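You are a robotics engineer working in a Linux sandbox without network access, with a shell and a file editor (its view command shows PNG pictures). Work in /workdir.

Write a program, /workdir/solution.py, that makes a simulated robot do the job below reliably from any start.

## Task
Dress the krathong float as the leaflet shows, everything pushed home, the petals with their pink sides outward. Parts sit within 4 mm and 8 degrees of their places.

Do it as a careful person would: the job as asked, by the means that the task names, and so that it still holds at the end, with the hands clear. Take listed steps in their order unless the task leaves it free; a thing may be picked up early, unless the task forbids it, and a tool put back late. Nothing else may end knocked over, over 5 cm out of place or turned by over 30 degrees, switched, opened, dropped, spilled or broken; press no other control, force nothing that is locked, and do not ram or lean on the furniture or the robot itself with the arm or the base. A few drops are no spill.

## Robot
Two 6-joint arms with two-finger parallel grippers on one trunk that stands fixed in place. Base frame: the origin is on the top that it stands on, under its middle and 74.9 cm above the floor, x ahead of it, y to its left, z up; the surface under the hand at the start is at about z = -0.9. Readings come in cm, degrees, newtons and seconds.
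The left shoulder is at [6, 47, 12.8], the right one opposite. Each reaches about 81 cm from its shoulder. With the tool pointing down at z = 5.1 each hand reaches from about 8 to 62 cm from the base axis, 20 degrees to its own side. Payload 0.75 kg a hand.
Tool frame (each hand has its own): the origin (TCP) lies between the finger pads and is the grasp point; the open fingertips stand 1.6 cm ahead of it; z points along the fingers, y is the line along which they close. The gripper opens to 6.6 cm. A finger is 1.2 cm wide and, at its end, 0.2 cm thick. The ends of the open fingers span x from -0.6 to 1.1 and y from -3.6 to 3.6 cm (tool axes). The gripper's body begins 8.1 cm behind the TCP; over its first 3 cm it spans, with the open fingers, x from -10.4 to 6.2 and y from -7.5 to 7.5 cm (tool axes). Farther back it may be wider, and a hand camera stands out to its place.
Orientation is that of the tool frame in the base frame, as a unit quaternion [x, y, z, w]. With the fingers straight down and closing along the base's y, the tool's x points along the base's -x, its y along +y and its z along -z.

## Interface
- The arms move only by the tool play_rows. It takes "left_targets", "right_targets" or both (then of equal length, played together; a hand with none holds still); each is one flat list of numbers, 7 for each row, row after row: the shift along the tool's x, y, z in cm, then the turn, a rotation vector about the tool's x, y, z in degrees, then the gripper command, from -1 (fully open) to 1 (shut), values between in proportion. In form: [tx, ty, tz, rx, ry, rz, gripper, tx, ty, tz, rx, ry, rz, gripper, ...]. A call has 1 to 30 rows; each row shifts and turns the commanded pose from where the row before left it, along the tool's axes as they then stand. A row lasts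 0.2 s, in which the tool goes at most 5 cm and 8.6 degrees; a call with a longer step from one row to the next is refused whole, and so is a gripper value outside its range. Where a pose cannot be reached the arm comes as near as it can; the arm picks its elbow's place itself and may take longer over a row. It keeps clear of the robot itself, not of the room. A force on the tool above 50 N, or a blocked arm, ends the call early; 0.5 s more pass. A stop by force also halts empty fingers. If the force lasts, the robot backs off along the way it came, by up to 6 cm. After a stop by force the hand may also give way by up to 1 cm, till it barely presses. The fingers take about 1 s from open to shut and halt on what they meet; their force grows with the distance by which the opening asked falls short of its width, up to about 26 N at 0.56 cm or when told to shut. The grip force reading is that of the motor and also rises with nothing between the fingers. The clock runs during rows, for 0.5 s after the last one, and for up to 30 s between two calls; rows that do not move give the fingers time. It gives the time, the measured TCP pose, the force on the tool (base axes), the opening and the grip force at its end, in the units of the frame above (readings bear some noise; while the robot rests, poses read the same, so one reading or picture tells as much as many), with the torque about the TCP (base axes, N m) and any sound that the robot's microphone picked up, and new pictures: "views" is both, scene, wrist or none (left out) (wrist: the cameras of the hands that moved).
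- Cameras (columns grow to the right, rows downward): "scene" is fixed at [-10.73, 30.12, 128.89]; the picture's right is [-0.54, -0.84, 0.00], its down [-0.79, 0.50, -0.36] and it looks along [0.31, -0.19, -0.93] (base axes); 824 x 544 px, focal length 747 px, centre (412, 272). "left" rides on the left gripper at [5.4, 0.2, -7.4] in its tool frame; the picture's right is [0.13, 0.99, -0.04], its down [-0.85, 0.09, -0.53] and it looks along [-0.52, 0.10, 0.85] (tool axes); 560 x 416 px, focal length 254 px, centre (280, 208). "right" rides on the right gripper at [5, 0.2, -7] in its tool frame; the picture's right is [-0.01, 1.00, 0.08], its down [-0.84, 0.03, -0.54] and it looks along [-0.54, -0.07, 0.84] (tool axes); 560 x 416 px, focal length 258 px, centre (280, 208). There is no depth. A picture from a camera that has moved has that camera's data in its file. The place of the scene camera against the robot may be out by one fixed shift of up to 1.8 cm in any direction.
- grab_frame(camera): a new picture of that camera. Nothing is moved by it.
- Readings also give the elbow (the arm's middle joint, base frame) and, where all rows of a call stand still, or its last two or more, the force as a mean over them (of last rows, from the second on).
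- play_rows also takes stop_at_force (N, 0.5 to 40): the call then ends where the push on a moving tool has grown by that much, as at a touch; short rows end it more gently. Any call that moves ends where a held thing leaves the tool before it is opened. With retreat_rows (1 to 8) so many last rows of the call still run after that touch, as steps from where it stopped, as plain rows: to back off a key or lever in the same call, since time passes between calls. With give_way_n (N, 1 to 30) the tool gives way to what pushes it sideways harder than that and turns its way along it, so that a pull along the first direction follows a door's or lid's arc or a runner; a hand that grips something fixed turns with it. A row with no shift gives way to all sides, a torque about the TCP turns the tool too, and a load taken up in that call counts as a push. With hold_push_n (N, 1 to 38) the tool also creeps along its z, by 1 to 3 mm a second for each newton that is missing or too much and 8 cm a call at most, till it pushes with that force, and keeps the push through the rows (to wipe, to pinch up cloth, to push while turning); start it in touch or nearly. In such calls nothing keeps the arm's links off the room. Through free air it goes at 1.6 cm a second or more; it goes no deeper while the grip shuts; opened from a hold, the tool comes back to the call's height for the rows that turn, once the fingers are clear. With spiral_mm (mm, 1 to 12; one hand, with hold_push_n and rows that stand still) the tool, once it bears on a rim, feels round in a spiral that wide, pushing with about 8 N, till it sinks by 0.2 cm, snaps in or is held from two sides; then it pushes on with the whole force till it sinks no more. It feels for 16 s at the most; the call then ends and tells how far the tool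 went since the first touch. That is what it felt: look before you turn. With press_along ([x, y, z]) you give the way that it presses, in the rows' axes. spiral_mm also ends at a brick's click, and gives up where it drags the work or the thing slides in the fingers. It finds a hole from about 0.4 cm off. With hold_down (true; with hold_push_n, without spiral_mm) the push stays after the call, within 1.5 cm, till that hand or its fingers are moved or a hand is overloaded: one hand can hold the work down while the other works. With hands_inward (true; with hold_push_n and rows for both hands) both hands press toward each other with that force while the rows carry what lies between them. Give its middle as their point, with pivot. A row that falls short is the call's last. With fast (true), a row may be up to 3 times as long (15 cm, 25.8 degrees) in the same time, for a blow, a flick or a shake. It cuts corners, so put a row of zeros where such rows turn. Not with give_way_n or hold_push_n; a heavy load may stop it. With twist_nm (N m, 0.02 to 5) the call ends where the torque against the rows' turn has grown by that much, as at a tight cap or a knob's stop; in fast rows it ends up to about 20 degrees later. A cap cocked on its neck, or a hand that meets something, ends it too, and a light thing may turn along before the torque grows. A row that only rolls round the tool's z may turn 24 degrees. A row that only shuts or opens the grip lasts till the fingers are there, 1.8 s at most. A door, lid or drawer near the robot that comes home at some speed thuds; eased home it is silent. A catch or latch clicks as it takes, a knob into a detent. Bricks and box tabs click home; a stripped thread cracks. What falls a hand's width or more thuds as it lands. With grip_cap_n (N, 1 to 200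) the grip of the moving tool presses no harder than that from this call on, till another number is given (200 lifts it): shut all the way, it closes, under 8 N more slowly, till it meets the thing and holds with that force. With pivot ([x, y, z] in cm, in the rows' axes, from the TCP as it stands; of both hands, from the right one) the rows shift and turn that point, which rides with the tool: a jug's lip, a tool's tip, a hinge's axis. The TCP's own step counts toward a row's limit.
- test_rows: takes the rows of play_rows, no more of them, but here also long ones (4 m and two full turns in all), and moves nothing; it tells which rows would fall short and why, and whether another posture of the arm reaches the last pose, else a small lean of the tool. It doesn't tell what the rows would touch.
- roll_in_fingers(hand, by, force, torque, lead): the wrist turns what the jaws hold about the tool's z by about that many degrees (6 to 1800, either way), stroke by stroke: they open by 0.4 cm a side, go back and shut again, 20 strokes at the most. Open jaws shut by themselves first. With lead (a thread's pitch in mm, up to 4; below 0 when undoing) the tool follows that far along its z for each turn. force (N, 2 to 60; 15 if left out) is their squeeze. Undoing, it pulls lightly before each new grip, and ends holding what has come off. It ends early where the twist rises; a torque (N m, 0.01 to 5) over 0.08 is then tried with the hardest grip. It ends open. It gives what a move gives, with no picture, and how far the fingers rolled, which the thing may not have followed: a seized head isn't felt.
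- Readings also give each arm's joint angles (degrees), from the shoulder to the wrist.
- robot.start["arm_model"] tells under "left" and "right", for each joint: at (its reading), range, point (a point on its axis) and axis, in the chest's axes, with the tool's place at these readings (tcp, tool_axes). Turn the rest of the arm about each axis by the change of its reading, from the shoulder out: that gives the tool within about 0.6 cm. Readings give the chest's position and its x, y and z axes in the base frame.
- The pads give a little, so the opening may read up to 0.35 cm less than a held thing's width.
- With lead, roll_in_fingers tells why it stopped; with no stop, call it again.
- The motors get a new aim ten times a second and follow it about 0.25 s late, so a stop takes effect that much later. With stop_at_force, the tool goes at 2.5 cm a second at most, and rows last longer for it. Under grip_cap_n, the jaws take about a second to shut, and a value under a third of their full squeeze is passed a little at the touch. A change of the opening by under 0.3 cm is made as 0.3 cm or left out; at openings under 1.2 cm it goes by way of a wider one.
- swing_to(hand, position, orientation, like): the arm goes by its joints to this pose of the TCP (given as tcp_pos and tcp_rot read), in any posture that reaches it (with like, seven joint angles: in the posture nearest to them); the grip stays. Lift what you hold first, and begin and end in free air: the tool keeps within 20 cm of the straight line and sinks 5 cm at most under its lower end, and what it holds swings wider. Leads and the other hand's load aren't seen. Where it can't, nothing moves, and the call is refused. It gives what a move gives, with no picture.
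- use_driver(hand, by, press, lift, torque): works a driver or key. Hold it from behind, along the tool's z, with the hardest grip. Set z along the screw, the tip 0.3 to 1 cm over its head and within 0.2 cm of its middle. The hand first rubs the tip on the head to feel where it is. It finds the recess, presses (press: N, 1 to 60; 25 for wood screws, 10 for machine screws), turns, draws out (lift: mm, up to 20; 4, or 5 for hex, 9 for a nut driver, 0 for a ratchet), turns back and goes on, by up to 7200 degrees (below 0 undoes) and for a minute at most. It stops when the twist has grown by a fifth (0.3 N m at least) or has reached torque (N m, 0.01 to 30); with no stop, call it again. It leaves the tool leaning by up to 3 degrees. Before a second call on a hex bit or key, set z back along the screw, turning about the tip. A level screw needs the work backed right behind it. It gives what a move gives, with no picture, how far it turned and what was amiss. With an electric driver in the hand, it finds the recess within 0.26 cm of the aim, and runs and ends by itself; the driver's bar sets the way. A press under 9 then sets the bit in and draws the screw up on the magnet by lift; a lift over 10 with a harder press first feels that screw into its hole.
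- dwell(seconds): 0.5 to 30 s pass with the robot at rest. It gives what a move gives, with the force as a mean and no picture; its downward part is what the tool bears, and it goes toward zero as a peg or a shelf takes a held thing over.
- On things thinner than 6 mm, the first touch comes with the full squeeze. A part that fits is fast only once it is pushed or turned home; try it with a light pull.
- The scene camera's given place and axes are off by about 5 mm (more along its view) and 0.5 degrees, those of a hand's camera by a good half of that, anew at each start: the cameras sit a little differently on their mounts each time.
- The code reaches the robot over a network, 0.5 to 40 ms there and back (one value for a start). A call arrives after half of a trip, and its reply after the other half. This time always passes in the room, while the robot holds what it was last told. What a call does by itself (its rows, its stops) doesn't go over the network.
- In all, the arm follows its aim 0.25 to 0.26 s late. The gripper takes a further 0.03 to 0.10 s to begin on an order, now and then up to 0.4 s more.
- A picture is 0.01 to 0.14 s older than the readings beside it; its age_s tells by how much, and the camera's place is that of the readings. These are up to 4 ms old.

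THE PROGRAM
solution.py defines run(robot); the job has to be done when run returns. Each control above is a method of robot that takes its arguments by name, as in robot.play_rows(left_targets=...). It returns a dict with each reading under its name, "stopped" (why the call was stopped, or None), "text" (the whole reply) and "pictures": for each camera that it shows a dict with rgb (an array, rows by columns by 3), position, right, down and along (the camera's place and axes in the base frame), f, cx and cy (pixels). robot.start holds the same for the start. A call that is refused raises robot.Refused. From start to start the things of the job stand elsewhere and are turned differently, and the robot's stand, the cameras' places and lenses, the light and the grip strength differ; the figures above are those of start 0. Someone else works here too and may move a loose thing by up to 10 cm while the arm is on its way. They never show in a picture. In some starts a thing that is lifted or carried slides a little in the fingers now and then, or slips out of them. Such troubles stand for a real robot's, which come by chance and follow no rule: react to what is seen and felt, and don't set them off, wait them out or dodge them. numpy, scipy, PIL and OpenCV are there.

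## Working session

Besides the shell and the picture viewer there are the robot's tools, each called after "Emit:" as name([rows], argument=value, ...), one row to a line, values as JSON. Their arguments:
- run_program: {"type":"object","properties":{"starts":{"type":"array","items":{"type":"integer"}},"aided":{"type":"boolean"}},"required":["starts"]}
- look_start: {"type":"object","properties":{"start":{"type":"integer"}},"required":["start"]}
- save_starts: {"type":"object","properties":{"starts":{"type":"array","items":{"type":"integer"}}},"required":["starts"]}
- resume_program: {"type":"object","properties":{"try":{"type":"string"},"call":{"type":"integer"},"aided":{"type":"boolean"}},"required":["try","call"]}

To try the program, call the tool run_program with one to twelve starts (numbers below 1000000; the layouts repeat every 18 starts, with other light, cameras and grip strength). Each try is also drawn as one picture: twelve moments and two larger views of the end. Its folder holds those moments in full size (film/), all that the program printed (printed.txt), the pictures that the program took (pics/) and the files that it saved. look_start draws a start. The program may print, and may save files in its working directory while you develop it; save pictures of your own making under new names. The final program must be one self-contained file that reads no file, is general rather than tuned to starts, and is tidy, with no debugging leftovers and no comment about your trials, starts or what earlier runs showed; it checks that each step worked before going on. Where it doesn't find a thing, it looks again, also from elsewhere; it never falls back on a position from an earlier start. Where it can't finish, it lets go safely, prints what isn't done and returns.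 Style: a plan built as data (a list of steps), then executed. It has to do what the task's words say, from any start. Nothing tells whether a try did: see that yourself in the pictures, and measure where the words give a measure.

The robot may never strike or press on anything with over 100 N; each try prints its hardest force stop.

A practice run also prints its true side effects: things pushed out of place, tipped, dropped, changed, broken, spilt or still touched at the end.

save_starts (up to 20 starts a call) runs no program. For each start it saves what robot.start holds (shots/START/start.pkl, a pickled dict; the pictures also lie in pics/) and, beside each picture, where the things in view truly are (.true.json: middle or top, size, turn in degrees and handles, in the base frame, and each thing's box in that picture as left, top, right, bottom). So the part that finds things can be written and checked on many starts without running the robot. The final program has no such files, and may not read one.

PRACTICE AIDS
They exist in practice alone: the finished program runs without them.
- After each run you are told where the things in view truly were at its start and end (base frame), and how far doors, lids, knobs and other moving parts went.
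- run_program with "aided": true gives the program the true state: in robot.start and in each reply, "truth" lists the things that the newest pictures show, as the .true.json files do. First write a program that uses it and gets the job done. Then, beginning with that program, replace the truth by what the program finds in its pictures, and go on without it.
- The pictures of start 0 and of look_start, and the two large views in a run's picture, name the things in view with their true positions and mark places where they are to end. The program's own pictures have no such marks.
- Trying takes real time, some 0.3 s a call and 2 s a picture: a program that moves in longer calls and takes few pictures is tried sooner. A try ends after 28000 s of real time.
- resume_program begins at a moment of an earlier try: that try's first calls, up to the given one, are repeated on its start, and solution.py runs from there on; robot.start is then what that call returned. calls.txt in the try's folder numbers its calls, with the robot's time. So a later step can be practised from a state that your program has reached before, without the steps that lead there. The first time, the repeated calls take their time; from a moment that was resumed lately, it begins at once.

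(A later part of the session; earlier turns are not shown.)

```bash
cd /workdir && cat src/10_base.py src/15_shapes.py
```

```text
"""Dress a krathong float: marigolds, petals, candle and incense, in the leaflet's order.

Lengths are in cm and angles in radians unless a name says otherwise.
"""
import copy
import heapq
import itertools
from dataclasses import dataclass
from functools import lru_cache

import cv2
import numpy as np
from scipy.optimize import least_squares
from scipy.spatial import ConvexHull
from scipy.spatial.distance import cdist
from scipy.spatial.transform import Rotation

HANDS = ("left", "right")
OTHER = {"left": "right", "right": "left"}
JOINTS = [0, 1, 3, 4, 5, 6]
DEG = np.pi / 180
UP = np.array([0.0, 0.0, 1.0])
WRIST = np.array([0.0, 0.0, -20.0])  # in the tool frame
PAD = np.array([0.25, 0.0, 0.7])  # the middle of the pads, in the tool frame


class Trouble(Exception):
    """A step did not work out."""


# ---------------------------------------------------------------- poses

def rot(v):
    """Rotation matrix of a rotation vector."""
    return cv2.Rodrigues(np.asarray(v, float))[0]


def rotvec(R):
    return cv2.Rodrigues(R)[0].ravel()


def pose(p=(0, 0, 0), R=None):
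    T = np.eye(4)
    T[:3, 3] = p
    if R is not None:
        T[:3, :3] = R
    return T


def flat_pose(x, y, z, yaw):
    return pose((x, y, z), rot(UP * yaw))


def inv(T):
    return pose(-T[:3, :3].T @ T[:3, 3], T[:3, :3].T)


def apply(T, points):
    return np.asarray(points, float) @ T[:3, :3].T + T[:3, 3]


def raised(T, height):
    return pose(UP * height) @ T


def backed(T, way):
    return T @ pose(-UP * way)


def bearing(v):
    return np.arctan2(v[1], v[0])


def yaw_of(T):
    return bearing(T[:, 0])


def wrap(angle):
    return (angle + np.pi) % (2 * np.pi) - np.pi


def unit(v):
    return v / np.linalg.norm(v, axis=-1, keepdims=True)


def between(A, B, t):
    turn = rot(t * rotvec(A[:3, :3].T @ B[:3, :3]))
    return pose(A[:3, 3] + t * (B[:3, 3] - A[:3, 3]), A[:3, :3] @ turn)


def gap(A, B):
    """Distance and angle between two poses."""
    return np.linalg.norm(A[:3, 3] - B[:3, 3]), np.linalg.norm(rotvec(A[:3, :3].T @ B[:3, :3]))


def tool_axes(heading, lean=0.0, roll=0.0):
    """Fingers down, swung by lean toward the heading, then rolled about themselves."""
    return rot(UP * heading) @ rot([0, -lean, 0]) @ np.diag([-1.0, 1.0, -1.0]) @ rot(UP * roll)


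def ring(radius, count):
    a = np.arange(count) * 2 * np.pi / count
    return radius * np.c_[np.cos(a), np.sin(a), 0 * a]


# ---------------------------------------------------------------- kinematics

def overhang(q):
    """How far the upper arm leans outward or back from its base, where no camera has looked."""
    return -30 * np.sin(q[1]) * max(np.sin(q[0]), 0.65)


class Chain:
    """One arm's joints, from the model that the robot gives."""

    def __init__(self, model, chest):
        self.at = np.array(model["at"])[JOINTS] * DEG
        self.limits = np.array(model["range"])[JOINTS] * DEG
        self.points = np.array(model["point"])[JOINTS] + chest
        self.axes = unit(np.array(model["axis"])[JOINTS])
        axes = Rotation.from_matrix(np.array(model["tool_axes"]).T).as_matrix()
        self.tool = pose(np.array(model["tcp"]) + chest, axes)
        self.shoulder = self.points[1]

    def bent(self, errors):
        """This chain with each joint's zero turned and its seat shifted and tilted, a row of seven for each."""
        chain, W = copy.deepcopy(self), np.eye(4)
        for i, (point, axis, error) in enumerate(zip(self.points, self.axes, errors)):
            W = W @ pose(point + error[1:4], rot(error[4:]) @ rot(axis * error[0])) @ pose(-point)
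            chain.points[i], chain.axes[i] = apply(W, point), W[:3, :3] @ axis
        chain.tool = W @ self.tool
        return chain

    def frames(self, q):
        """Tool pose, and a point and the axis of each joint."""
        R, t = np.eye(3), np.zeros(3)
        points, axes = np.empty((6, 3)), np.empty((6, 3))
        for i in range(6):
            points[i], axes[i] = R @ self.points[i] + t, R @ self.axes[i]
            R = R @ rot(self.axes[i] * (q[i] - self.at[i]))
            t = points[i] - R @ self.points[i]
        return pose(t, R) @ self.tool, points, axes

    def forward(self, q):
        return self.frames(q)[0]

    def jacobian(self, q, point=(0, 0, 0)):
        T, points, axes = self.frames(q)
        return T, np.vstack([np.cross(axes, apply(T, point) - points).T, axes.T])

    def heading(self, p):
        return bearing(p - self.shoulder)

    def seed(self, T):
        """Joint angles near the usual elbow-up posture for a tool pose."""
        q = np.array([0, 15, 85, 0, 65, 0]) * DEG
        turn = wrap(self.heading(apply(T, WRIST)) - self.heading(self.points[4]))
        q[0] = self.at[0] + turn * self.axes[0][2]
        S, _, axes = self.frames(q)
        D = S[:3, :3].T @ T[:3, :3]
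        q[5] = np.arctan2(D[1, 0] - D[0, 1], D[0, 0] + D[1, 1]) * np.sign(axes[5] @ S[:3, 2])
        return q

    def stretch(self, T):
        """How far the wrist is from the shoulder at a tool pose."""
        return np.linalg.norm(apply(T, WRIST) - self.shoulder)

    def allows(self, q, margin):
        """Whether the joints keep a margin from their limits, the wrist is bent and the elbow is tucked in."""
        room = np.minimum(q - self.limits[:, 0], self.limits[:, 1] - q) * [1, 1, 1, 1, 1, 2]
        return room.min() > margin and q[4] > 7 * DEG + margin and overhang(q) < 20 - 20 * margin

    def inverse(self, T, near=None, margin=10 * DEG):
        """Joint angles for a tool pose, or None where it is out of reach."""
        if self.stretch(T) > 60 - 6 * margin:
            return None
        q = self.seed(T) if near is None else np.array(near)
        for _ in range(25):
            S, J = self.jacobian(q)
            miss = np.r_[T[:3, 3] - S[:3, 3], 20 * rotvec(T[:3, :3] @ S[:3, :3].T)]
            if np.abs(miss).max() < 2e-3:
                q[5] = wrap(q[5]) if near is None else q[5]
                return q if self.allows(q, margin) else None
            J[3:] *= 20
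            step = np.linalg.solve(J.T @ J + 0.05 * np.eye(6), J.T @ miss)
            q += step * min(1.0, 0.5 / np.abs(step).max())
        return None

    def line(self, q, goal):
        """Joint angles along the straight way from a posture to a tool pose, or None where it can't be gone."""
        T = self.forward(q)
        length, angle = gap(T, goal)
        count = int(max(length / 2.0, angle / (6 * DEG))) + 1
        path = [q]
        for i in range(count):
            path.append(self.inverse(between(T, goal, (i + 1) / count), path[-1], 2.5 * DEG))
            if path[-1] is None or np.abs(path[-1] - path[-2]).max() > 30 * DEG:
                return None
        return path[1:]

# ---------------------------------------------------------------- shapes

# Each colour as the logs of red and of blue over green, overdrawn so that paler views still lean to it.
TINTS = {"green": (-1.3, -1.3), "orange": (1.5, -1.0), "yellow": (0.15, -2.0), "pink": (1.0, 0.6),
         "purple": (0.9, 1.3), "red": (1.5, 0.1), "tan": (0.45, -1.4)}


class Solid:
    """A convex piece of one colour."""

    def __init__(self, corners, tint=None):
        self.corners, self.tint = np.asarray(corners, float), tint
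        hull = ConvexHull(self.corners)
        self.faces = hull.equations
        self.planes = np.unique(self.faces.round(5), axis=0)
        self.sides = np.c_[np.repeat(np.arange(len(self.faces)), 3), hull.neighbors.ravel()]
        self.edges = self.corners[hull.simplices[:, [1, 2, 2, 0, 0, 1]].reshape(-1, 2)]
        self.middle = self.corners.mean(0)
        self.radius = np.linalg.norm(self.corners - self.middle, axis=1).max()

    def scaled(self, scale):
        return Solid(self.corners * scale, self.tint)

    def hit(self, eye, points):
        """Where the ray from the eye through each point enters the piece: 1 at the point, inf for nowhere."""
        rate = (points - eye) @ self.planes[:, :3].T + 1e-9
        t = -(self.planes[:, :3] @ eye + self.planes[:, 3]) / rate
        enter, leave = np.where(rate < 0, t, -np.inf).max(1), np.where(rate > 0, t, np.inf).min(1)
        return np.where((enter < leave) & (leave > 0), enter, np.inf)

    def outline(self, eye, spacing):
        """Points of the outline, so many radians apart, their outward normals and the piece's width there."""
        front = self.faces[:, :3] @ eye + self.faces[:, 3] > 0
        a, b = self.edges[front[self.sides[:, 0]] & ~front[self.sides[:, 1]]].transpose(1, 0, 2)
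        ends = np.r_[0, np.cumsum(np.linalg.norm(unit(a - eye) - unit(b - eye), axis=1))]
        at = np.interp(np.arange(spacing / 2, ends[-1], spacing), ends, np.arange(len(ends)))
        a, b = a[at.astype(int)], b[at.astype(int)]
        points = a + (at % 1)[:, None] * (b - a)
        normals = unit(np.cross(b - a, points - eye))
        normals *= np.sign(np.sum(normals * (points - self.middle), axis=1))[:, None]
        steps = np.array([0.1, 0.2, 0.3, 0.45, 0.7, 1.0])
        inside = points[:, None] - normals[:, None] * steps[:, None]
        covered = np.isfinite(self.hit(eye, inside.reshape(-1, 3))).reshape(-1, len(steps))
        return points, normals, (covered * steps).max(1, initial=0) + 0.05

    def skin(self, spacing):
        """Points along the edges."""
        a, b = self.edges.transpose(1, 0, 2)
        t = np.linspace(0, 1, int(4 * self.radius / spacing) + 2)[:, None, None]
        points = np.vstack([self.corners, (a + t * (b - a)).reshape(-1, 3)])
        return points[np.unique((points / spacing).round(), axis=0, return_index=True)[1]]


def turned(tint, *rings, count=12):
    """A round piece from (height, radius) pairs."""
    return Solid(np.vstack([ring(radius, count) + UP * height for height, radius in rings]), tint)


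def mirrored(tint, *corners):
    """A piece from the corners on its +y side."""
    return Solid([(x, side * y, z) for x, y, z in corners for side in (1, -1)], tint)


def box(xs, ys, zs):
    return Solid(list(itertools.product(xs, ys, zs)))


def distances(placed, points):
    """How far each point is at the least from the nearest of the (solid, pose) pairs; below 0 inside."""
    planes = np.vstack([solid.planes @ inv(T) for solid, T in placed]).astype(np.float32)
    firsts = np.cumsum([len(solid.planes) for solid, _ in placed[:-1]], dtype=int)
    heights = planes[:, :3] @ points.T.astype(np.float32) + planes[:, 3:]
    return np.min([block.max(0) for block in np.split(heights, firsts)], axis=0)


# The hand in its tool frame: a finger with its pad on y = 0, then rail, motor, two cameras and wrist.
FINGER = np.array([(x, y, z) for z, xs, ys in [(1.65, (-0.35, 0.85), (0, 0.35)), (-4.5, (-2.3, 2.5), (0.45, 2.6)),
                                                 (-7.0, (-2.5, 2.7), (0.45, 2.6))] for x in xs for y in ys])
FINGERS = {side: Solid(FINGER * [1, side, 1]) for side in (1, -1)}
HAND = [box((-3.6, 3.3), (-7.6, 7.6), (-10, -7)), box((-2.6, 2.6), (-2.6, 2.6), (-16, -10)),
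        box((4.2, 6.3), (-0.8, 1.4), (-9.2, -7)), box((-11.6, -3.5), (-2.4, 2.4), (-13.4, -9.5)),
        turned(None, (-15, 3.5), (-19, 5), (-24, 4), count=8)]
HAND_SKIN = np.vstack([solid.skin(3.0) for solid in HAND] + [solid.corners for solid in HAND])
# The trunk, the arms' bases, and the unseen room outside them.
SURROUND = [Solid(np.vstack([ring(5.5, 10) + (3, 0, -2), ring(5.5, 10) + (3, 0, 5), ring(4, 10) + (-10, 0, 45)])),
            *[Solid(np.vstack([ring(8, 10) + (6, 47 * side, z) for z in (-2, 16)])) for side in (1, -1)],
            *[box((-90, 90), (66 * side, 99 * side), (-9, 90)) for side in (1, -1)]]


def finger_solids(tool, width):
    return [(finger, tool @ pose((0, side * width / 2, 0))) for side, finger in FINGERS.items()]


def hand_corners(tool, width):
    return np.vstack([apply(tool, HAND_SKIN)] + [apply(T, solid.corners) for solid, T in finger_solids(tool, width)])


def room_to_points(tool, width, points):
    """The room between the hand and each point; all but the fingers count with a margin."""
    rooms = np.full(len(points), 5.0)
    near = np.linalg.norm(points - apply(tool, (-2, 0, -7)), axis=1) < 16
    rooms[near] = np.minimum(distances(finger_solids(tool, width), points[near]),
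                             distances([(solid, tool) for solid in HAND], points[near]) - 0.5)
    return rooms


def room_to_walls(tool, width, walls):
    rooms = distances(walls, hand_corners(tool, width))
    return min(rooms[:len(HAND_SKIN)].min() - 0.7, rooms.min())


# ---------------------------------------------------------------- the kit

# The kit's shapes at full size; its true size is measured on the float.
FLOAT_RADIUS, FLOAT_HEIGHT, RACK_HEIGHT, DEPTH = 10.0, 4.0, 2.6, 2.03
HOLES = np.vstack([np.zeros((1, 3)), ring(8.6, 8), ring(5.2, 5), ring(2.3, 3)])
HOLE_KINDS = ["candle"] + ["petal"] * 8 + ["marigold"] * 5 + ["incense"] * 3
HOLE_AREAS = np.array([1.14] + [0.43] * 8 + [0.13] * 5 + [0.06] * 3)
ORDER = ("marigold", "petal", "candle", "incense")

# A part's frame starts at its tip, with z along it and x toward a petal's pink side.
PETAL_FOLD = [(-0.4, 2.17, 6.26), (-0.19, 2.17, 6.26), (0.45, 0, 6.26)]
SHAPES = {
    "marigold": [turned("orange", *[(3.8 + 1.5 * np.sin(a), 1.78 * np.cos(a)) for a in np.linspace(-1.3, 1.3, 6)]),
                 turned("green", (2.0, 0.33), (2.75, 0.6), count=8),
                 turned("tan", (0, 0.03), (0.42, 0.18), (2.1, 0.18), count=8)],
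    "petal": [mirrored("green", (-0.4, 1.9, 2), (-0.19, 1.9, 2), (0.45, 0.6, 2), (-0.4, 2.75, 4.15),
                       (-0.19, 2.75, 4.15), (0.46, 1.2, 3.8), *PETAL_FOLD),
              mirrored("green", *PETAL_FOLD, (1.03, 0.1, 9.7), (1.27, 0.1, 9.7)),
              mirrored("pink", *[(x, y, z) for x in (0.47, 0.5) for y, z in [(0.47, 2), (0.85, 3.57), (0, 5.2)]]),
              mirrored("tan", *[(x, 0.54, z) for x in (-0.17, 0.17) for z in (0, 2.05)])],
    "candle": [turned("yellow", (0, 0.52), (0.18, 0.63), (9.3, 0.63), (9.95, 0.15))],
    "incense": [turned("purple", (5.23, 0.21), (17.05, 0.21), count=8),
                turned("red", (0, 0.03), (0.35, 0.125), (5.23, 0.125), count=8)],
}
# Thickness between the pads, grip force in N, and the heights at which the colour is looked for.
TRAITS = {"marigold": (3.2, 10, (3.8,)), "petal": (0.9, 22, (5.8, 6.6, 7.4)),
          "candle": (1.2, 20, (3, 4.5, 6, 7.5, 9)), "incense": (0.45, 20, (6, 7.5, 9, 10.5, 12, 14, 16))}
# Where the pads go (x and z), the tilt of the faces there, and the fingers' leans with their drawbacks.
GRIPS = {"marigold": [(0, 3.85, 0, {25: 0, 35: 0.1, 45: 0.5})],
         "petal": [(0.05, 4.6, 0, {35: 0, 45: 0.3}),
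                   (0.33, 7.2, 20, {-8: 1.0, 0: 0.7, 8: 0.5, 16: 0.4, 25: 0.4, 35: 0.4, 45: 0.6})],
         "candle": [(0, 7.8, 0, {20: 0.1, 30: 0, 40: 0.3})],
         "incense": [(0, 11.5, 0, {15: 0.2, 20: 0.1, 25: 0, 32: 0.2}), (0, 14, 0, {12: 0.7, 20: 0.6, 30: 0.6})]}


class Kind:
    """One kind of part at the kit's true size."""

    def __init__(self, name, scale):
        self.name, self.round = name, name != "petal"
        self.holes = [i for i, kind in enumerate(HOLE_KINDS) if kind == name]
        self.solids = [solid.scaled(scale) for solid in SHAPES[name]]
        self.skin = np.vstack([solid.skin(0.8) for solid in self.solids])
        self.length = max(solid.corners[:, 2].max() for solid in self.solids) + 0.4
        self.skin = np.vstack([self.skin, [*self.skin[self.skin[:, 2].argmax(), :2], self.length]])
        thickness, self.force, heights = TRAITS[name]
        self.thickness, self.core = thickness * scale, np.array(heights) * scale
        self.opening = self.thickness + 1.2
        if name == "marigold":
            self.skin[:, :2] *= 0.92  # its fringe gives way
        self.grips = [(pose((x * scale, 0, z * scale), rot([0, tilt * DEG, 0]) @ tool_axes(side * 90 * DEG, lean * DEG))
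                       @ pose(-PAD), drawback)
                      for x, z, tilt, leans in GRIPS[name] for lean, drawback in leans.items()
                      for side in ((0,) if self.round else (1, -1))]
```

```bash
cd /workdir && cat src/20_arm.py src/25_outline.py
```

```text
# ---------------------------------------------------------------- cameras

def camera_pose(picture):
    axes = np.c_[picture["right"], picture["down"], picture["along"]]
    return pose(picture["position"], Rotation.from_matrix(axes).as_matrix())


class Shot:
    """A hand camera's picture with the readings that go with it."""

    def __init__(self, arm, picture):
        self.arm, self.q, self.rgb, self.maps = arm, arm.q, np.asarray(picture["rgb"]), {}
        self.centre = np.array([picture["cx"], picture["cy"]]) - 0.5
        self.rest = inv(arm.model.forward(self.q)) @ camera_pose(picture) @ inv(arm.mount)
        self.fingers = finger_solids(arm.tool, arm.width) + finger_solids(arm.partner.tool, arm.partner.width)
        self.place()

    def place(self):
        """Put the camera where the arm's calibration says that it truly was."""
        self.tool = self.arm.chain.forward(self.q) @ self.rest
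        self.camera, self.f = self.tool @ self.arm.lens, self.arm.f

    @property
    def eye(self):
        return self.camera[:3, 3]

    def project(self, points):
        local = apply(inv(self.camera), points)
        return local[..., :2] / np.maximum(local[..., 2:], 0.5) * self.f + self.centre

    def rays(self, pixels):
        flat = (np.asarray(pixels, float) - self.centre) / self.f
        return np.concatenate([flat, np.ones_like(flat[..., :1])], -1) @ self.camera[:3, :3].T

    def on_level(self, pixels, z):
        rays = self.rays(pixels)
        return self.eye + rays * ((z - self.eye[2]) / np.minimum(rays[..., 2:], -1e-3))

    def shows(self, pixels, margin=0):
        return np.all(np.abs(pixels - self.centre) < self.centre - margin, axis=-1)

    def sample(self, tint, pixels):
        """How near the colour at these pixels (rows by columns by 2) is to a tint; without one, the colour itself."""
        if tint not in self.maps:
            image = cv2.GaussianBlur(self.rgb.astype(np.float32), (0, 0), 0.6) + 10
            if tint:
                r, g, b = cv2.split(np.log(image))
                image = -np.hypot(1.6 * (r - g - TINTS[tint][0]), b - g - TINTS[tint][1])
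            self.maps[tint] = image
        return cv2.remap(self.maps[tint], pixels.astype(np.float32), None, cv2.INTER_LINEAR,
                         borderMode=cv2.BORDER_REPLICATE)

    def sees(self, points, blinds=()):
        """Which points lie in the picture and behind neither a finger nor one of the (solid, pose) pairs."""
        seen = self.shows(self.project(points), 4) & ((points - self.eye) @ self.camera[:3, 2] > 2)
        ways = unit(points - self.eye)
        for solid, T in [*self.fingers, *blinds]:
            near = seen & (np.linalg.norm(np.cross(ways, apply(T, solid.middle) - self.eye), axis=1) < solid.radius)
            if near.any():
                seen[near] = solid.hit(apply(inv(T), self.eye), apply(inv(T), points[near])) > 1
        return seen


# ---------------------------------------------------------------- arms

class Arm:
    """Moves one arm in true poses, making up for its joints' errors and friction."""

    OPEN = 6.6

    def __init__(self, robot, hand):
        start = robot.start
        self.robot, self.hand, self.partner = robot, hand, None
        self.model = Chain(start["arm_model"][hand], np.array(start["chest position"]))
        self.side = np.sign(self.model.shoulder[1])
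        self.sag = np.array([0, 1, 0.4, 0, 0, 0]) * DEG  # joint minus aim, without friction
        self.grip = -1.0
        self.kind = self.hold = None  # what it holds, and that part's pose in the tool frame
        self.note(start)
        self.aim = self.q
        self.focal = start["pictures"][hand]["f"]
        self.field = start["pictures"][hand]["cy"] / self.focal  # the slope of the picture's upper edge
        self.mount = inv(self.model.forward(self.q)) @ camera_pose(start["pictures"][hand])
        self.assume(np.zeros(49))

    def assume(self, errors):
        """Take these as the errors of the joints, of the camera's seat and of its focal length."""
        self.errors = errors
        self.chain = self.model.bent(errors[:42].reshape(6, 7))
        self.lens = self.mount @ pose(errors[42:45], rot(errors[45:48]))
        self.f = self.focal * (1 + errors[48])

    def note(self, reply):
        """Take in a reply's readings; the tool's pose adds digits to the joint angles."""
        h = self.hand
        self.width = reply[h + "_grip_width"]
        self.force = np.array(reply[h + "_contact_force"])  #D
        q = np.array(reply[h + "_joint angles"])[JOINTS] * DEG
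        T, J = self.model.jacobian(q)
        turn = rotvec(Rotation.from_quat(reply[h + "_tcp_rot"]).as_matrix() @ T[:3, :3].T)
        self.q = q + damped_step(J, np.r_[reply[h + "_tcp_pos"] - T[:3, 3], turn], 12, 15)

    @property
    def tool(self):
        return self.chain.forward(self.q)

    def view(self, target, heading, lean, roll, distance):
        """The tool pose that has a target so far from the camera, and ahead of the fingertips in its picture."""
        R = tool_axes(heading, lean, roll)
        eye = target - R @ self.lens[:3, :3] @ unit(np.array([0, -0.25, 1])) * distance
        return pose(eye - R @ self.lens[:3, 3], R)

    def look(self):
        return Shot(self, self.play([], still=2, views="wrist")["pictures"][self.hand])

    def resume(self):
        """Give the motors a known aim where the arm stands, since rows only count from the last one."""
        self.aim = self.q - self.sag
        T = self.model.forward(self.aim)
        try:
            self.note(self.robot.swing_to(
                hand=self.hand, position=T[:3, 3].tolist(), like=(np.insert(self.aim, 2, 0) / DEG).tolist(),
                orientation=Rotation.from_matrix(T[:3, :3]).as_quat().tolist()))
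        except self.robot.Refused:
            self.aim = self.q

    def play(self, aims, still=0, views="none", **options):
        """Lead the motors' aim through these joint angles, one row each."""
        before = self.q
        aims = [self.aim, *aims]
        way = np.sign(aims[-1] - aims[max(len(aims) - 3, 0)])
        aims = aims[1:] + aims[-1:] * still
        for first in range(0, len(aims), 30):
            rows = []
            for q in aims[first:first + 30]:
                step = inv(self.model.forward(self.aim)) @ self.model.forward(q)
                rows += [*step[:3, 3], *(rotvec(step[:3, :3]) / DEG), self.grip]
                self.aim = q
            targets = {self.hand + "_targets": [float(v) for v in rows]}
            reply = self.robot.play_rows(views=views, **targets, **options)
            self.note(reply)
            if reply["stopped"] or "out of reach" in reply["text"]:
                self.resume()
                raise Trouble("the %s hand was stopped" % self.hand)
        lag, band = self.q - self.aim, self.band(self.q)
        sliding = (self.q - before) * way > 0.1 * DEG
        self.sag = np.where(sliding, lag + way * band, np.clip(self.sag, lag - band, lag + band))
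        return reply

    def load(self, q):
        """How far the arm is stretched out, 1 being usual."""
        wrist = self.chain.frames(q)[1][4]
        return (np.hypot(*(wrist - self.chain.shoulder)[:2]) + 10) / 52

    def band(self, q):
        """How far friction lets each joint trail its aim, either way."""
        return np.array([0.1, self.load(q), 0.2, 0.1, 0.08, 0.1]) * DEG

    def follow(self, path, pace=2.5):
        """Go through joint angles, aiming past them by what weight and friction hold back."""
        aims, last = [self.aim], self.q
        side = np.clip((self.aim - self.q + self.sag) / self.band(self.q), -1, 1)
        for q in path:
            side = np.clip(side + (q - last) / (0.2 * DEG), -1, 1)
            self.sag[1] *= self.load(q) / self.load(last)
            goal, begin = q - self.sag + side * self.band(q), aims[-1]
            length, angle = gap(self.model.forward(begin), self.model.forward(goal))
            count = int(max(length / pace, angle / (6.5 * DEG), np.abs(goal - begin).max() / (7 * DEG))) + 1
            aims += [begin + (goal - begin) * (i + 1) / count for i in range(count)]
            last = q
        if path:
            self.play(aims[1:])

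    def go(self, goal, pace=1.2):
        """Move the tool along a straight line."""
        path = self.chain.line(self.q, goal)
        if path is None:
            raise Trouble("the %s hand can't go there" % self.hand)
        self.follow(path, pace)

    def fingers(self, width, force=200):
        """Set the opening; at 0 the fingers shut with the given force."""
        grip = float(np.clip(1 - 2 * width / self.OPEN, -1, 1))
        if grip != self.grip:
            self.grip = grip
            self.play([], still=3, grip_cap_n=force)

    def feels(self, kind):
        """Whether the shut fingers stand as far apart as a part of this kind is thick."""
        return 0.4 * kind.thickness < self.width < 1.3 * kind.thickness + 0.2

    def offset(self, goal, point):
        """Where a tool point is against where it would be with the tool at the goal."""
        return apply(self.tool, point) - apply(goal, point)

    def creep(self, goal, point, rise, gain=0.8):
        """One small step up or down that steers a tool point toward the goal's plumb line."""
        T, J = self.chain.jacobian(self.q, point)
        turn = rotvec(goal[:3, :3] @ T[:3, :3].T)
        turn *= gain * max(0.0, 1 - 0.7 * DEG / (np.linalg.norm(turn) + 1e-9))
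        self.play([self.aim + damped_step(J, np.r_[-gain * self.offset(goal, point)[:2], rise, turn], 6, 1)])
        trace("creep", rise, self.offset(goal, point), self.force, self.width)  #D

    def lower(self, goal, point, height=0.0):
        """Come down in even steps till a tool point is so high above its goal."""
        for _ in range(12):
            left = self.offset(goal, point)[2] - height
            if left < 0.15:
                return
            self.creep(goal, point, -left / np.ceil(left / 0.65))

    def line_up(self, goal, point):
        """Bring a tool point to just above its goal, coming down afresh where it lands beside the plumb line."""
        for within in (0.07, 0.08, 0.1, np.inf):
            self.lower(goal, point, 0.35)
            if np.hypot(*self.offset(goal, point)[:2]) < within:
                return
            self.go(raised(goal, 3.5))
            self.go(raised(goal, 2.0))

    def sink(self, goal, point, depth):
        """Push a tool point down from its goal till the arm gives way, then ease off; tells how deep it went."""
        give, sunk, sag = 0.0, -self.offset(goal, point)[2], self.sag.copy()
        while sunk < depth + 0.7 and give < (0.45 if sunk < 0.6 else 2.0 if sunk < depth - 0.4 else 0.45):
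            before = sunk
            self.creep(goal, point, -0.35 if sunk < 0.6 else -0.5)
            sunk = -self.offset(goal, point)[2]
            give = max(0.0, give + (0.3 if before < 0.6 else 0.45) - (sunk - before))
            if before < 0.6 <= sunk:
                goal = pose(self.offset(goal, point) * [1, 1, 0]) @ goal
        self.creep(self.tool, point, give)
        self.sag = sag
        return sunk

    def draw(self, point, height):
        """Pull a tool point straight up."""
        start = self.tool
        for _ in range(16):
            if self.offset(start, point)[2] > height:
                return
            self.creep(start, point, 0.65)


def damped_step(J, miss, lever, damping):
    """The joint step that best makes up a miss of place and turn, turns counting with the lever."""
    weight = np.array([1, 1, 1, lever, lever, lever])
    A = J * weight[:, None]
    return np.linalg.solve(A.T @ A + damping ** 2 * np.eye(6), A.T @ (miss * weight))

# ---------------------------------------------------------------- outlines

class Outline:
    """The outline of a thing at a pose, as far as one picture would show it."""

    def __init__(self, shot, solids, T, floor=-np.inf, blinds=(), spacing=2.5):
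        eye = apply(inv(T), shot.eye)
        pieces = []
        for solid in solids:
            points, normals, widths = solid.outline(eye, spacing / shot.f)
            free = apply(T, points)[:, 2] > floor
            for other in solids:
                if other is not solid and other.tint == solid.tint:
                    free &= np.isinf(other.hit(eye, points + 0.04 * normals))
                elif other is not solid:
                    free &= other.hit(eye, points - 0.02 * normals) > 0.999
            pieces.append((points[free], normals[free], widths[free], np.full(free.sum(), solid.tint)))
        columns = [np.concatenate(column) for column in zip(*pieces)]
        seen = shot.sees(apply(T, columns[0]), blinds)
        self.shot, self.count = shot, int(seen.sum())
        self.points, normals, widths, self.tints = [column[seen] for column in columns]
        outward = (shot.project(apply(T, self.points + 0.01 * normals)) - shot.project(apply(T, self.points))) * 100
        zoom = np.linalg.norm(outward, axis=1)
        self.normals, self.halves = unit(outward), zoom * widths / 2
        self.weights = spacing * 12 / zoom * np.where(self.points[:, 2] < 2.1, 3, 1) * (1 + np.abs(normals[:, 2]))

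    def match(self, poses, reach=2.0):
        """For each pose and each point, from -1 to 1, how clearly the picture has the thing's edge there."""
        local = inv(self.shot.camera) @ poses
        points = (self.points @ local[:, :3, :3].transpose(0, 2, 1) + local[:, None, :3, 3]).astype(np.float32)
        pixels = points[..., :2] / np.maximum(points[..., 2:], 0.5) * self.shot.f + self.shot.centre
        inward, outward = np.minimum(reach, self.halves)[:, None] * self.normals, reach * self.normals
        contrast = np.empty(pixels.shape[:2], np.float32)
        for tint in set(self.tints):
            own = self.tints == tint
            at = pixels[:, own]
            contrast[:, own] = self.shot.sample(tint, at - inward[own]) - self.shot.sample(tint, at + outward[own])
        contrast /= np.abs(contrast) + 0.12
        span = reach - 1.2
        pixels += np.maximum(span + 0.4 - self.halves, 0)[:, None] * self.normals
        a, b = (self.shot.sample(None, pixels + side * self.normals) for side in (-span, span))
        edge = np.abs(np.sqrt(a) - np.sqrt(b)) @ np.ones(3, np.float32)
        return 0.15 * contrast + (0.5 + 0.35 * contrast) * edge / (edge + np.where(self.tints == "tan", 1.2, 3))


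def fit_pose(views, solids, T, spread, about=None, floor=-np.inf, blinds=(), runs=1):
    """The pose near T whose outline best fits the views, each a shot with the frame that T counts from.

    spread tells how far the pose may be off along and round the axes of the pose about.
    Also gives each view's outline match, point by point.
    """
    about = T if about is None else about
    rng = np.random.default_rng(0)

    def moved(x):
        steps = np.tile(np.eye(4), (len(x), 1, 1))
        steps[:, :3, 3] = x[:, :3] * spread[:3]
        steps[:, :3, :3] = Rotation.from_rotvec(x[:, 3:] * spread[3:]).as_matrix()
        return about @ steps @ (inv(about) @ T)

    def outlines(x, spacing):
        at = moved(x[None])[0]
        return [(Outline(shot, solids, frame @ at, floor, blinds, spacing), frame) for shot, frame in views]

    def climb(best):
        cloud = np.eye(6)
        for reach, spacing, counts in [(4.0, 6, (900, 300, 300)), (2.8, 4, (300, 200)), (2.0, 2.5, (200,) * 7)]:
            shown = [(outline, frame) for outline, frame in outlines(best, spacing) if outline.count]
            for count in counts:
                x = np.vstack([best, best + rng.standard_normal((count, 6)) @ np.linalg.cholesky(cloud).T])
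                poses = moved(x)
                cost = 0.5 * np.sum(x ** 2, axis=1)
                for outline, frame in shown:
                    cost -= outline.match(frame @ poses, reach) @ outline.weights
                elite = x[np.argsort(cost)[:24]]
                before, best = best, elite[:8].mean(0)
                cloud = np.cov(elite.T) * 1.2 + 0.3 * np.outer(best - before, best - before) + 1e-6 * np.eye(6)
            cloud *= 2
        return cost.min(), best

    best = min((climb(np.zeros(6)) for _ in range(runs)), key=lambda run: run[0])[1]
    found = moved(best[None])
    return found[0], [outline.match(frame @ found)[0] if outline.count else np.zeros(0)
                      for outline, frame in outlines(best, 2.5)]
```

```bash
cd /workdir && cat src/30_float.py src/40_room.py
```

```text
# ---------------------------------------------------------------- the float's holes

# How far each joint's zero, seat and tilt, then the camera's seat, tilt and focal length may be off.
ERROR_SPREAD = np.concatenate([[zero * DEG] + [0.08] * 3 + [0.15 * DEG] * 3 for zero in (2.5, 0.6, 0.4, 4, 3, 4)]
                              + [[0.25] * 3 + [0.3 * DEG] * 3 + [0.004]])


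def disc(size):
    return cv2.getStructuringElement(cv2.MORPH_ELLIPSE, (size, size))


def dark_spots(rgb):
    """Column, row and area of each dark spot on an even, pale green ground."""
    green = rgb[:, :, 1].astype(np.float32)
    ground = cv2.morphologyEx(cv2.GaussianBlur(green, (0, 0), 1), cv2.MORPH_CLOSE, np.ones((37, 37)))
    count, labels, stats, _ = cv2.connectedComponentsWithStats((green < 0.55 * ground).astype(np.uint8))
    spots = []
    for i in range(1, count):
        x, y, w, h, area = stats[i]
        if not 2 <= area <= 1200 or min(x, y) < 5 or x + w > rgb.shape[1] - 5 or y + h > rgb.shape[0] - 5:
            continue
        window = np.s_[y - 4:y + h + 4, x - 4:x + w + 4]
        core = (labels[window] == i).astype(np.uint8)
        inner = cv2.dilate(core, disc(5)) > 0
        around = (cv2.dilate(core, disc(9)) > 0) & ~inner
        r, g, b = np.median(rgb[window][around], axis=0)
        if g < 40 or not 0.55 * g < r < 1.1 * g or b > 1.08 * g or green[window][around].std() > 0.13 * g:
            continue
        ink = np.clip((0.85 - green[window] / g) / 0.7, 0, 1) * inner
        if ink.sum() > 1:
            rows, columns = np.mgrid[window]
            spots.append([(ink * columns).sum() / ink.sum(), (ink * rows).sum() / ink.sum(), ink.sum()])
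    return np.array(spots).reshape(-1, 3)


def spots_on_level(shot, z):
    """The dark spots' pixels, their places on a level as complex numbers, and the holes they may be."""
    spots = dark_spots(shot.rgb)
    places = shot.on_level(spots[:, :2], z)
    depth = (places - shot.eye) @ shot.camera[:3, 2]
    areas = spots[:, 2] * np.abs(depth) ** 3 / (shot.f ** 2 * abs(shot.eye[2] - z))
    return spots[:, :2], places[:, 0] + 1j * places[:, 1], np.abs(np.log(areas[:, None] / HOLE_AREAS) + 0.15) < 0.7


def match_holes(shot, z, scale, slack, yaw=None):
    """Find the float's pattern of holes anywhere in a picture: their pixels and numbers."""
    pixels, places, may_be = spots_on_level(shot, z)
    pattern = (HOLES[:, 0] + 1j * HOLES[:, 1]) * scale
    spot, hole = np.nonzero(may_be)
    a, b = np.triu_indices(len(spot), 1)
    seen, known = places[spot[a]] - places[spot[b]], pattern[hole[a]] - pattern[hole[b]]
    fits = (np.abs(known) > 2) & (np.abs(np.abs(seen) - np.abs(known)) < slack * (0.6 + 0.15 * np.abs(known)))
    if yaw is not None:
        fits &= np.abs(wrap(np.angle(seen) - np.angle(known) - yaw)) < 22 * DEG
    if not fits.any():
        return pixels[:0], hole[:0]
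    turn = seen[fits] / known[fits]
    shift = places[spot[a[fits]]] - turn * pattern[hole[a[fits]]]
    misses = np.abs(turn[:, None] * pattern[hole] + shift[:, None] - places[spot])
    miss = misses[np.clip(1 - (misses / slack) ** 2, 0, 1).sum(1).argmax()]
    order = [i for i in np.argsort(miss) if miss[i] < slack]
    keep = [order[i] for i in np.unique(hole[order], return_index=True)[1]]
    return pixels[spot[keep]], hole[keep]


def fit_flat(model, seen):
    """The turn and shift in the plane that carry model points onto seen ones."""
    m, s = model[:, 0] + 1j * model[:, 1], seen[:, 0] + 1j * seen[:, 1]
    yaw = np.angle(np.sum((s - s.mean()) * np.conj(m - m.mean())))
    shift = s.mean() - np.exp(1j * yaw) * m.mean()
    return shift.real, shift.imag, yaw


def calibrate(arms, sightings, top, scale):
    """Fit the arms' errors and the float's pose and size to all sightings of its holes.

    Also gives how many pixels each sighting is left off by.
    """
    def misses(x):
        for arm, errors in zip(arms, x[5:].reshape(2, -1) * ERROR_SPREAD):
            if not np.array_equal(errors, arm.errors):
                arm.assume(errors)
                for shot, _, _ in sightings:
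                    if shot.arm is arm:
                        shot.place()
        places = apply(flat_pose(*x[:4]), HOLES * x[4])
        return [(shot.project(places[holes]) - pixels).ravel() for shot, pixels, holes in sightings]

    def costs(x, noise):
        off = np.concatenate(misses(x)) / noise
        return np.r_[x[5:], (x[4] - 0.96) / 0.05, off / (1 + (off / 2) ** 2) ** 0.3]

    x = np.r_[top[:3, 3], yaw_of(top), scale, np.concatenate([arm.errors / ERROR_SPREAD for arm in arms])]
    first = np.median(np.abs(np.concatenate(misses(x))))
    for noise in ([10, 0.25] if first > 3 else [0.25]):
        x = least_squares(costs, x, args=(noise,), max_nfev=8, ftol=1e-3).x
    return flat_pose(*x[:4]), x[4], np.array([np.median(np.abs(off)) for off in misses(x)])


def register(shot, room, blinds):
    """The float's pose as one picture has it, from the empty holes near where they are expected.

    Also gives the holes that were found, and those that should show.
    """
    pattern = HOLES * room.scale
    rims = apply(room.top, pattern)[:, None] + ring(1, 6) * (np.sqrt(HOLE_AREAS) * 0.8 + 0.1)[:, None, None]
    shown = shot.sees(rims.reshape(-1, 3), blinds).reshape(len(HOLES), -1).all(1)
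    shown[list(room.seated())] = False
    pixels, places, may_be = spots_on_level(shot, room.top[2, 3])
    away = np.where(may_be & shown, np.abs(places[:, None] - apply(room.top, pattern) @ [1, 1j, 0]), np.inf)
    spots, holes = np.nonzero((away < 1.0) & (away == away.min(0, initial=np.inf)))
    spread = np.array([0.25, 0.25, 0.06, 0.15 * DEG, 0.15 * DEG, 0.7 * DEG])

    def top(x):
        return room.top @ pose(x[:3] * spread[:3], rot(x[3:] * spread[3:]))

    def misses(x):
        return shot.project(apply(top(x), pattern[holes])) - pixels[spots]

    while len(holes):
        x = least_squares(lambda x: np.r_[x, misses(x).ravel() / 0.25], np.zeros(6)).x
        off = np.linalg.norm(misses(x), axis=1)
        if off.max() < 1.2:
            trace("register", holes, np.flatnonzero(shown), x * spread * [10, 10, 10, 57, 57, 57], off.max())  #D
            return top(x), holes, np.flatnonzero(shown)
        spots, holes = np.delete(spots, off.argmax()), np.delete(holes, off.argmax())
    return room.top, holes, np.flatnonzero(shown)

# ---------------------------------------------------------------- what is where

@dataclass(eq=False)
class Part:
    kind: Kind
    pose: np.ndarray
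    hole: int = None  # the float's hole in which it sits

    @property
    def skin(self):
        return apply(self.pose, self.kind.skin)


class Room:
    """The float, the parts and whatever else the hands have to keep clear of."""

    def __init__(self, top, scale):
        self.top, self.scale, self.depth = top, scale, DEPTH * scale
        self.table = top[2, 3] - FLOAT_HEIGHT * scale
        self.rack_top = self.table + RACK_HEIGHT * scale
        self.kinds = {name: Kind(name, scale) for name in ORDER}
        self.float = turned("green", (-FLOAT_HEIGHT, FLOAT_RADIUS), (0, FLOAT_RADIUS), count=32).scaled(scale)
        self.fixtures = {"table": box((-200, 200), (-200, 200), (-50, self.table))}
        self.parts = []
        x, y = top[:2, 3]  # beside and beyond the float, the room counts as filled till it has been seen
        self.fixtures.update(left=box((0, 90), (y + 14, 90), (-5, 15)), right=box((0, 90), (-90, y - 14), (-5, 15)),
                             ahead=Solid([(x + way, y + side, z) for way, z in [(10, -1), (24, 28), (40, 28), (40, -1)]
                                          for side in (-15, 15)]))

    def correct(self, top, scale):
        """Take a better measure of the float, and shift what was measured along with it."""
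        shift = pose(top[:3, 3] - self.top[:3, 3])
        for part in self.parts:
            part.pose = shift @ part.pose
        self.top, self.scale = top, scale
        self.table, self.rack_top = self.table + shift[2, 3], self.rack_top + shift[2, 3]

    def mouth(self, hole):
        """A part's pose with its tip on a hole and its x outward."""
        return self.top @ flat_pose(*HOLES[hole] * self.scale, bearing(HOLES[hole]))

    def seat(self, hole):
        return raised(self.mouth(hole), -self.depth)

    def seated(self):
        return {part.hole: part for part in self.parts if part.hole is not None}

    def lacks(self, kind):
        """How many parts of a kind the float still needs."""
        return len(set(kind.holes) - set(self.seated()))

    def move_float(self, top):
        for part in self.seated().values():
            part.pose = top @ inv(self.top) @ part.pose
        self.top = top

    def move_rack(self, part, T):
        """Take a new pose of a part in a rack, and shift its neighbours along with it."""
        shift = pose((T - part.pose)[:3, 3] * [1, 1, 0])
        for other in [other for other in self.parts if other.hole is None and self.side(other) == self.side(part)]:
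            other.pose = shift @ other.pose
        part.pose = T

    @staticmethod
    def side(part):
        return "left" if part.pose[1, 3] > 0 else "right"

    def floor(self, part):
        """The height of what a part stands in."""
        return self.rack_top if part.hole is None else self.top[2, 3]

    def blinds(self, but=None):
        return [(solid, part.pose) for part in self.parts if part is not but for solid in part.kind.solids[:2]]

    def walls(self):
        return [(solid, np.eye(4)) for solid in [*SURROUND, *self.fixtures.values()]] + [(self.float, self.top)]


class Space:
    """Tells how much room one arm has in a posture, and finds it ways."""

    def __init__(self, room, arm, loaded=True):
        self.arm, self.chain, self.walls, self.loaded = arm, arm.chain, room.walls(), loaded and arm.kind
        self.points = np.vstack([[0, 0, -100]] + [part.skin for part in room.parts])
        self.partner = self.body(arm.partner, arm.partner.q)

    @staticmethod
    def body(arm, q):
        """The tool's pose, points on the hand and points along the forearm."""
        T, joints, _ = arm.chain.frames(q)
        return T, hand_corners(T, arm.width), np.linspace(joints[2], joints[4], 6)

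    def room_to_things(self, q):
        arm = self.arm
        T, _, forearm = self.body(arm, q)
        rooms = [room_to_points(T, arm.width, self.points).min(), room_to_walls(T, arm.width, self.walls),
                 distances(self.walls, forearm).min() - 4, cdist(forearm, self.points).min() - 4]
        if self.loaded:
            held = apply(T @ arm.hold, arm.kind.skin)
            rooms += [distances(self.walls, held).min(), cdist(held, self.points).min()]
        return min(rooms)

    def room_to_partner(self, q):
        return room_between(self.body(self.arm, q), self.partner)

    def room_at(self, q):
        return min(self.room_to_things(q), self.room_to_partner(q))

    def clear(self, path, need):
        return all(self.room_at(path[i]) > need for i in sorted(range(len(path)), key=lambda i: i % 4))

    def sweep(self, a, b):
        """Postures from one to the other, all joints turning evenly."""
        count = int(np.abs((b - a) * [1, 1, 1, 0.6, 0.6, 0.35]).max() / (2 * DEG)) + 1
        return list(np.linspace(a, b, count + 1)[1:])

    def ways_up(self, q, need):
        """Straight ways from a posture up into free air, shortest first."""
        T, here = self.chain.forward(q), self.room_at(q)
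        ways = [[q]] if here > need else []
        inward = unit((self.chain.shoulder - T[:3, 3]) * [1, 1, 0])
        for direction in (UP, unit(UP + 0.7 * inward), -T[:3, 2]):
            path = [q]
            for height in range(3, 22, 3):
                more = self.chain.line(path[-1], pose(direction * height) @ T)
                if more is None or not self.clear(more, min(0.6 * here, here, need) - 0.05):
                    break
                path = path + more
                if self.room_at(path[-1]) > need:
                    ways.append(path)
            if len(ways) > 3:
                break
        return ways

    def way(self, goal):
        """The legs of a clear way from where the arm stands to a posture, or None."""
        def length(postures):
            return np.linalg.norm(np.diff(postures, axis=0) * [1, 1, 1, 0.5, 0.5, 0.2], axis=1).sum()

        rng = np.random.default_rng(0)
        for need in (2.0, 1.0):
            pairs = sorted(itertools.product(self.ways_up(self.arm.q, need), self.ways_up(goal, need)),
                           key=lambda pair: length(pair[0] + pair[1][::-1]))
            choices = [(out, [], back) for out, back in pairs]
            detours = [(out, [(out[-1] + back[-1]) / 2 + rng.normal([0, -15, 0, 0, 0, 0], 14) * DEG], back)
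                       for out, back in itertools.islice(itertools.cycle(pairs), 150)]
            detours = [d for d in detours if self.chain.inverse(self.chain.forward(d[1][0]), d[1][0]) is not None]
            for out, via, back in choices + sorted(detours, key=lambda d: length(d[0] + d[1] + d[2][::-1])):
                stops = [out[-1], *via, back[-1]]
                across = [self.sweep(a, b) for a, b in zip(stops, stops[1:])]
                if all(self.clear(leg, need) for leg in across):
                    return [out[1:], *across, back[-2::-1]]
        return None


def room_between(body, other):
    (_, hand, forearm), (_, other_hand, other_forearm) = body, other
    return min(cdist(hand, other_hand).min() - 3, cdist(hand, other_forearm).min() - 6,
               cdist(forearm, other_hand).min() - 6, cdist(forearm, other_forearm).min() - 10)


def strain(chain, q):
    """How awkward a posture is."""
    stretch = chain.stretch(chain.forward(q))
    return ((max(stretch - 50, 0) / 8) ** 2 + (max(overhang(q) - 6, 0) / 6) ** 2
            + 0.15 * q[3] ** 2 + 0.03 * q[5] ** 2 + max(0.6 - q[4], q[4] - 1.7, 0))


def tightness(room):
    """The drawback of having so little room; inf where it isn't enough."""
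    return 0.25 / min(room, 2.5) if room > 0.1 else np.inf
```

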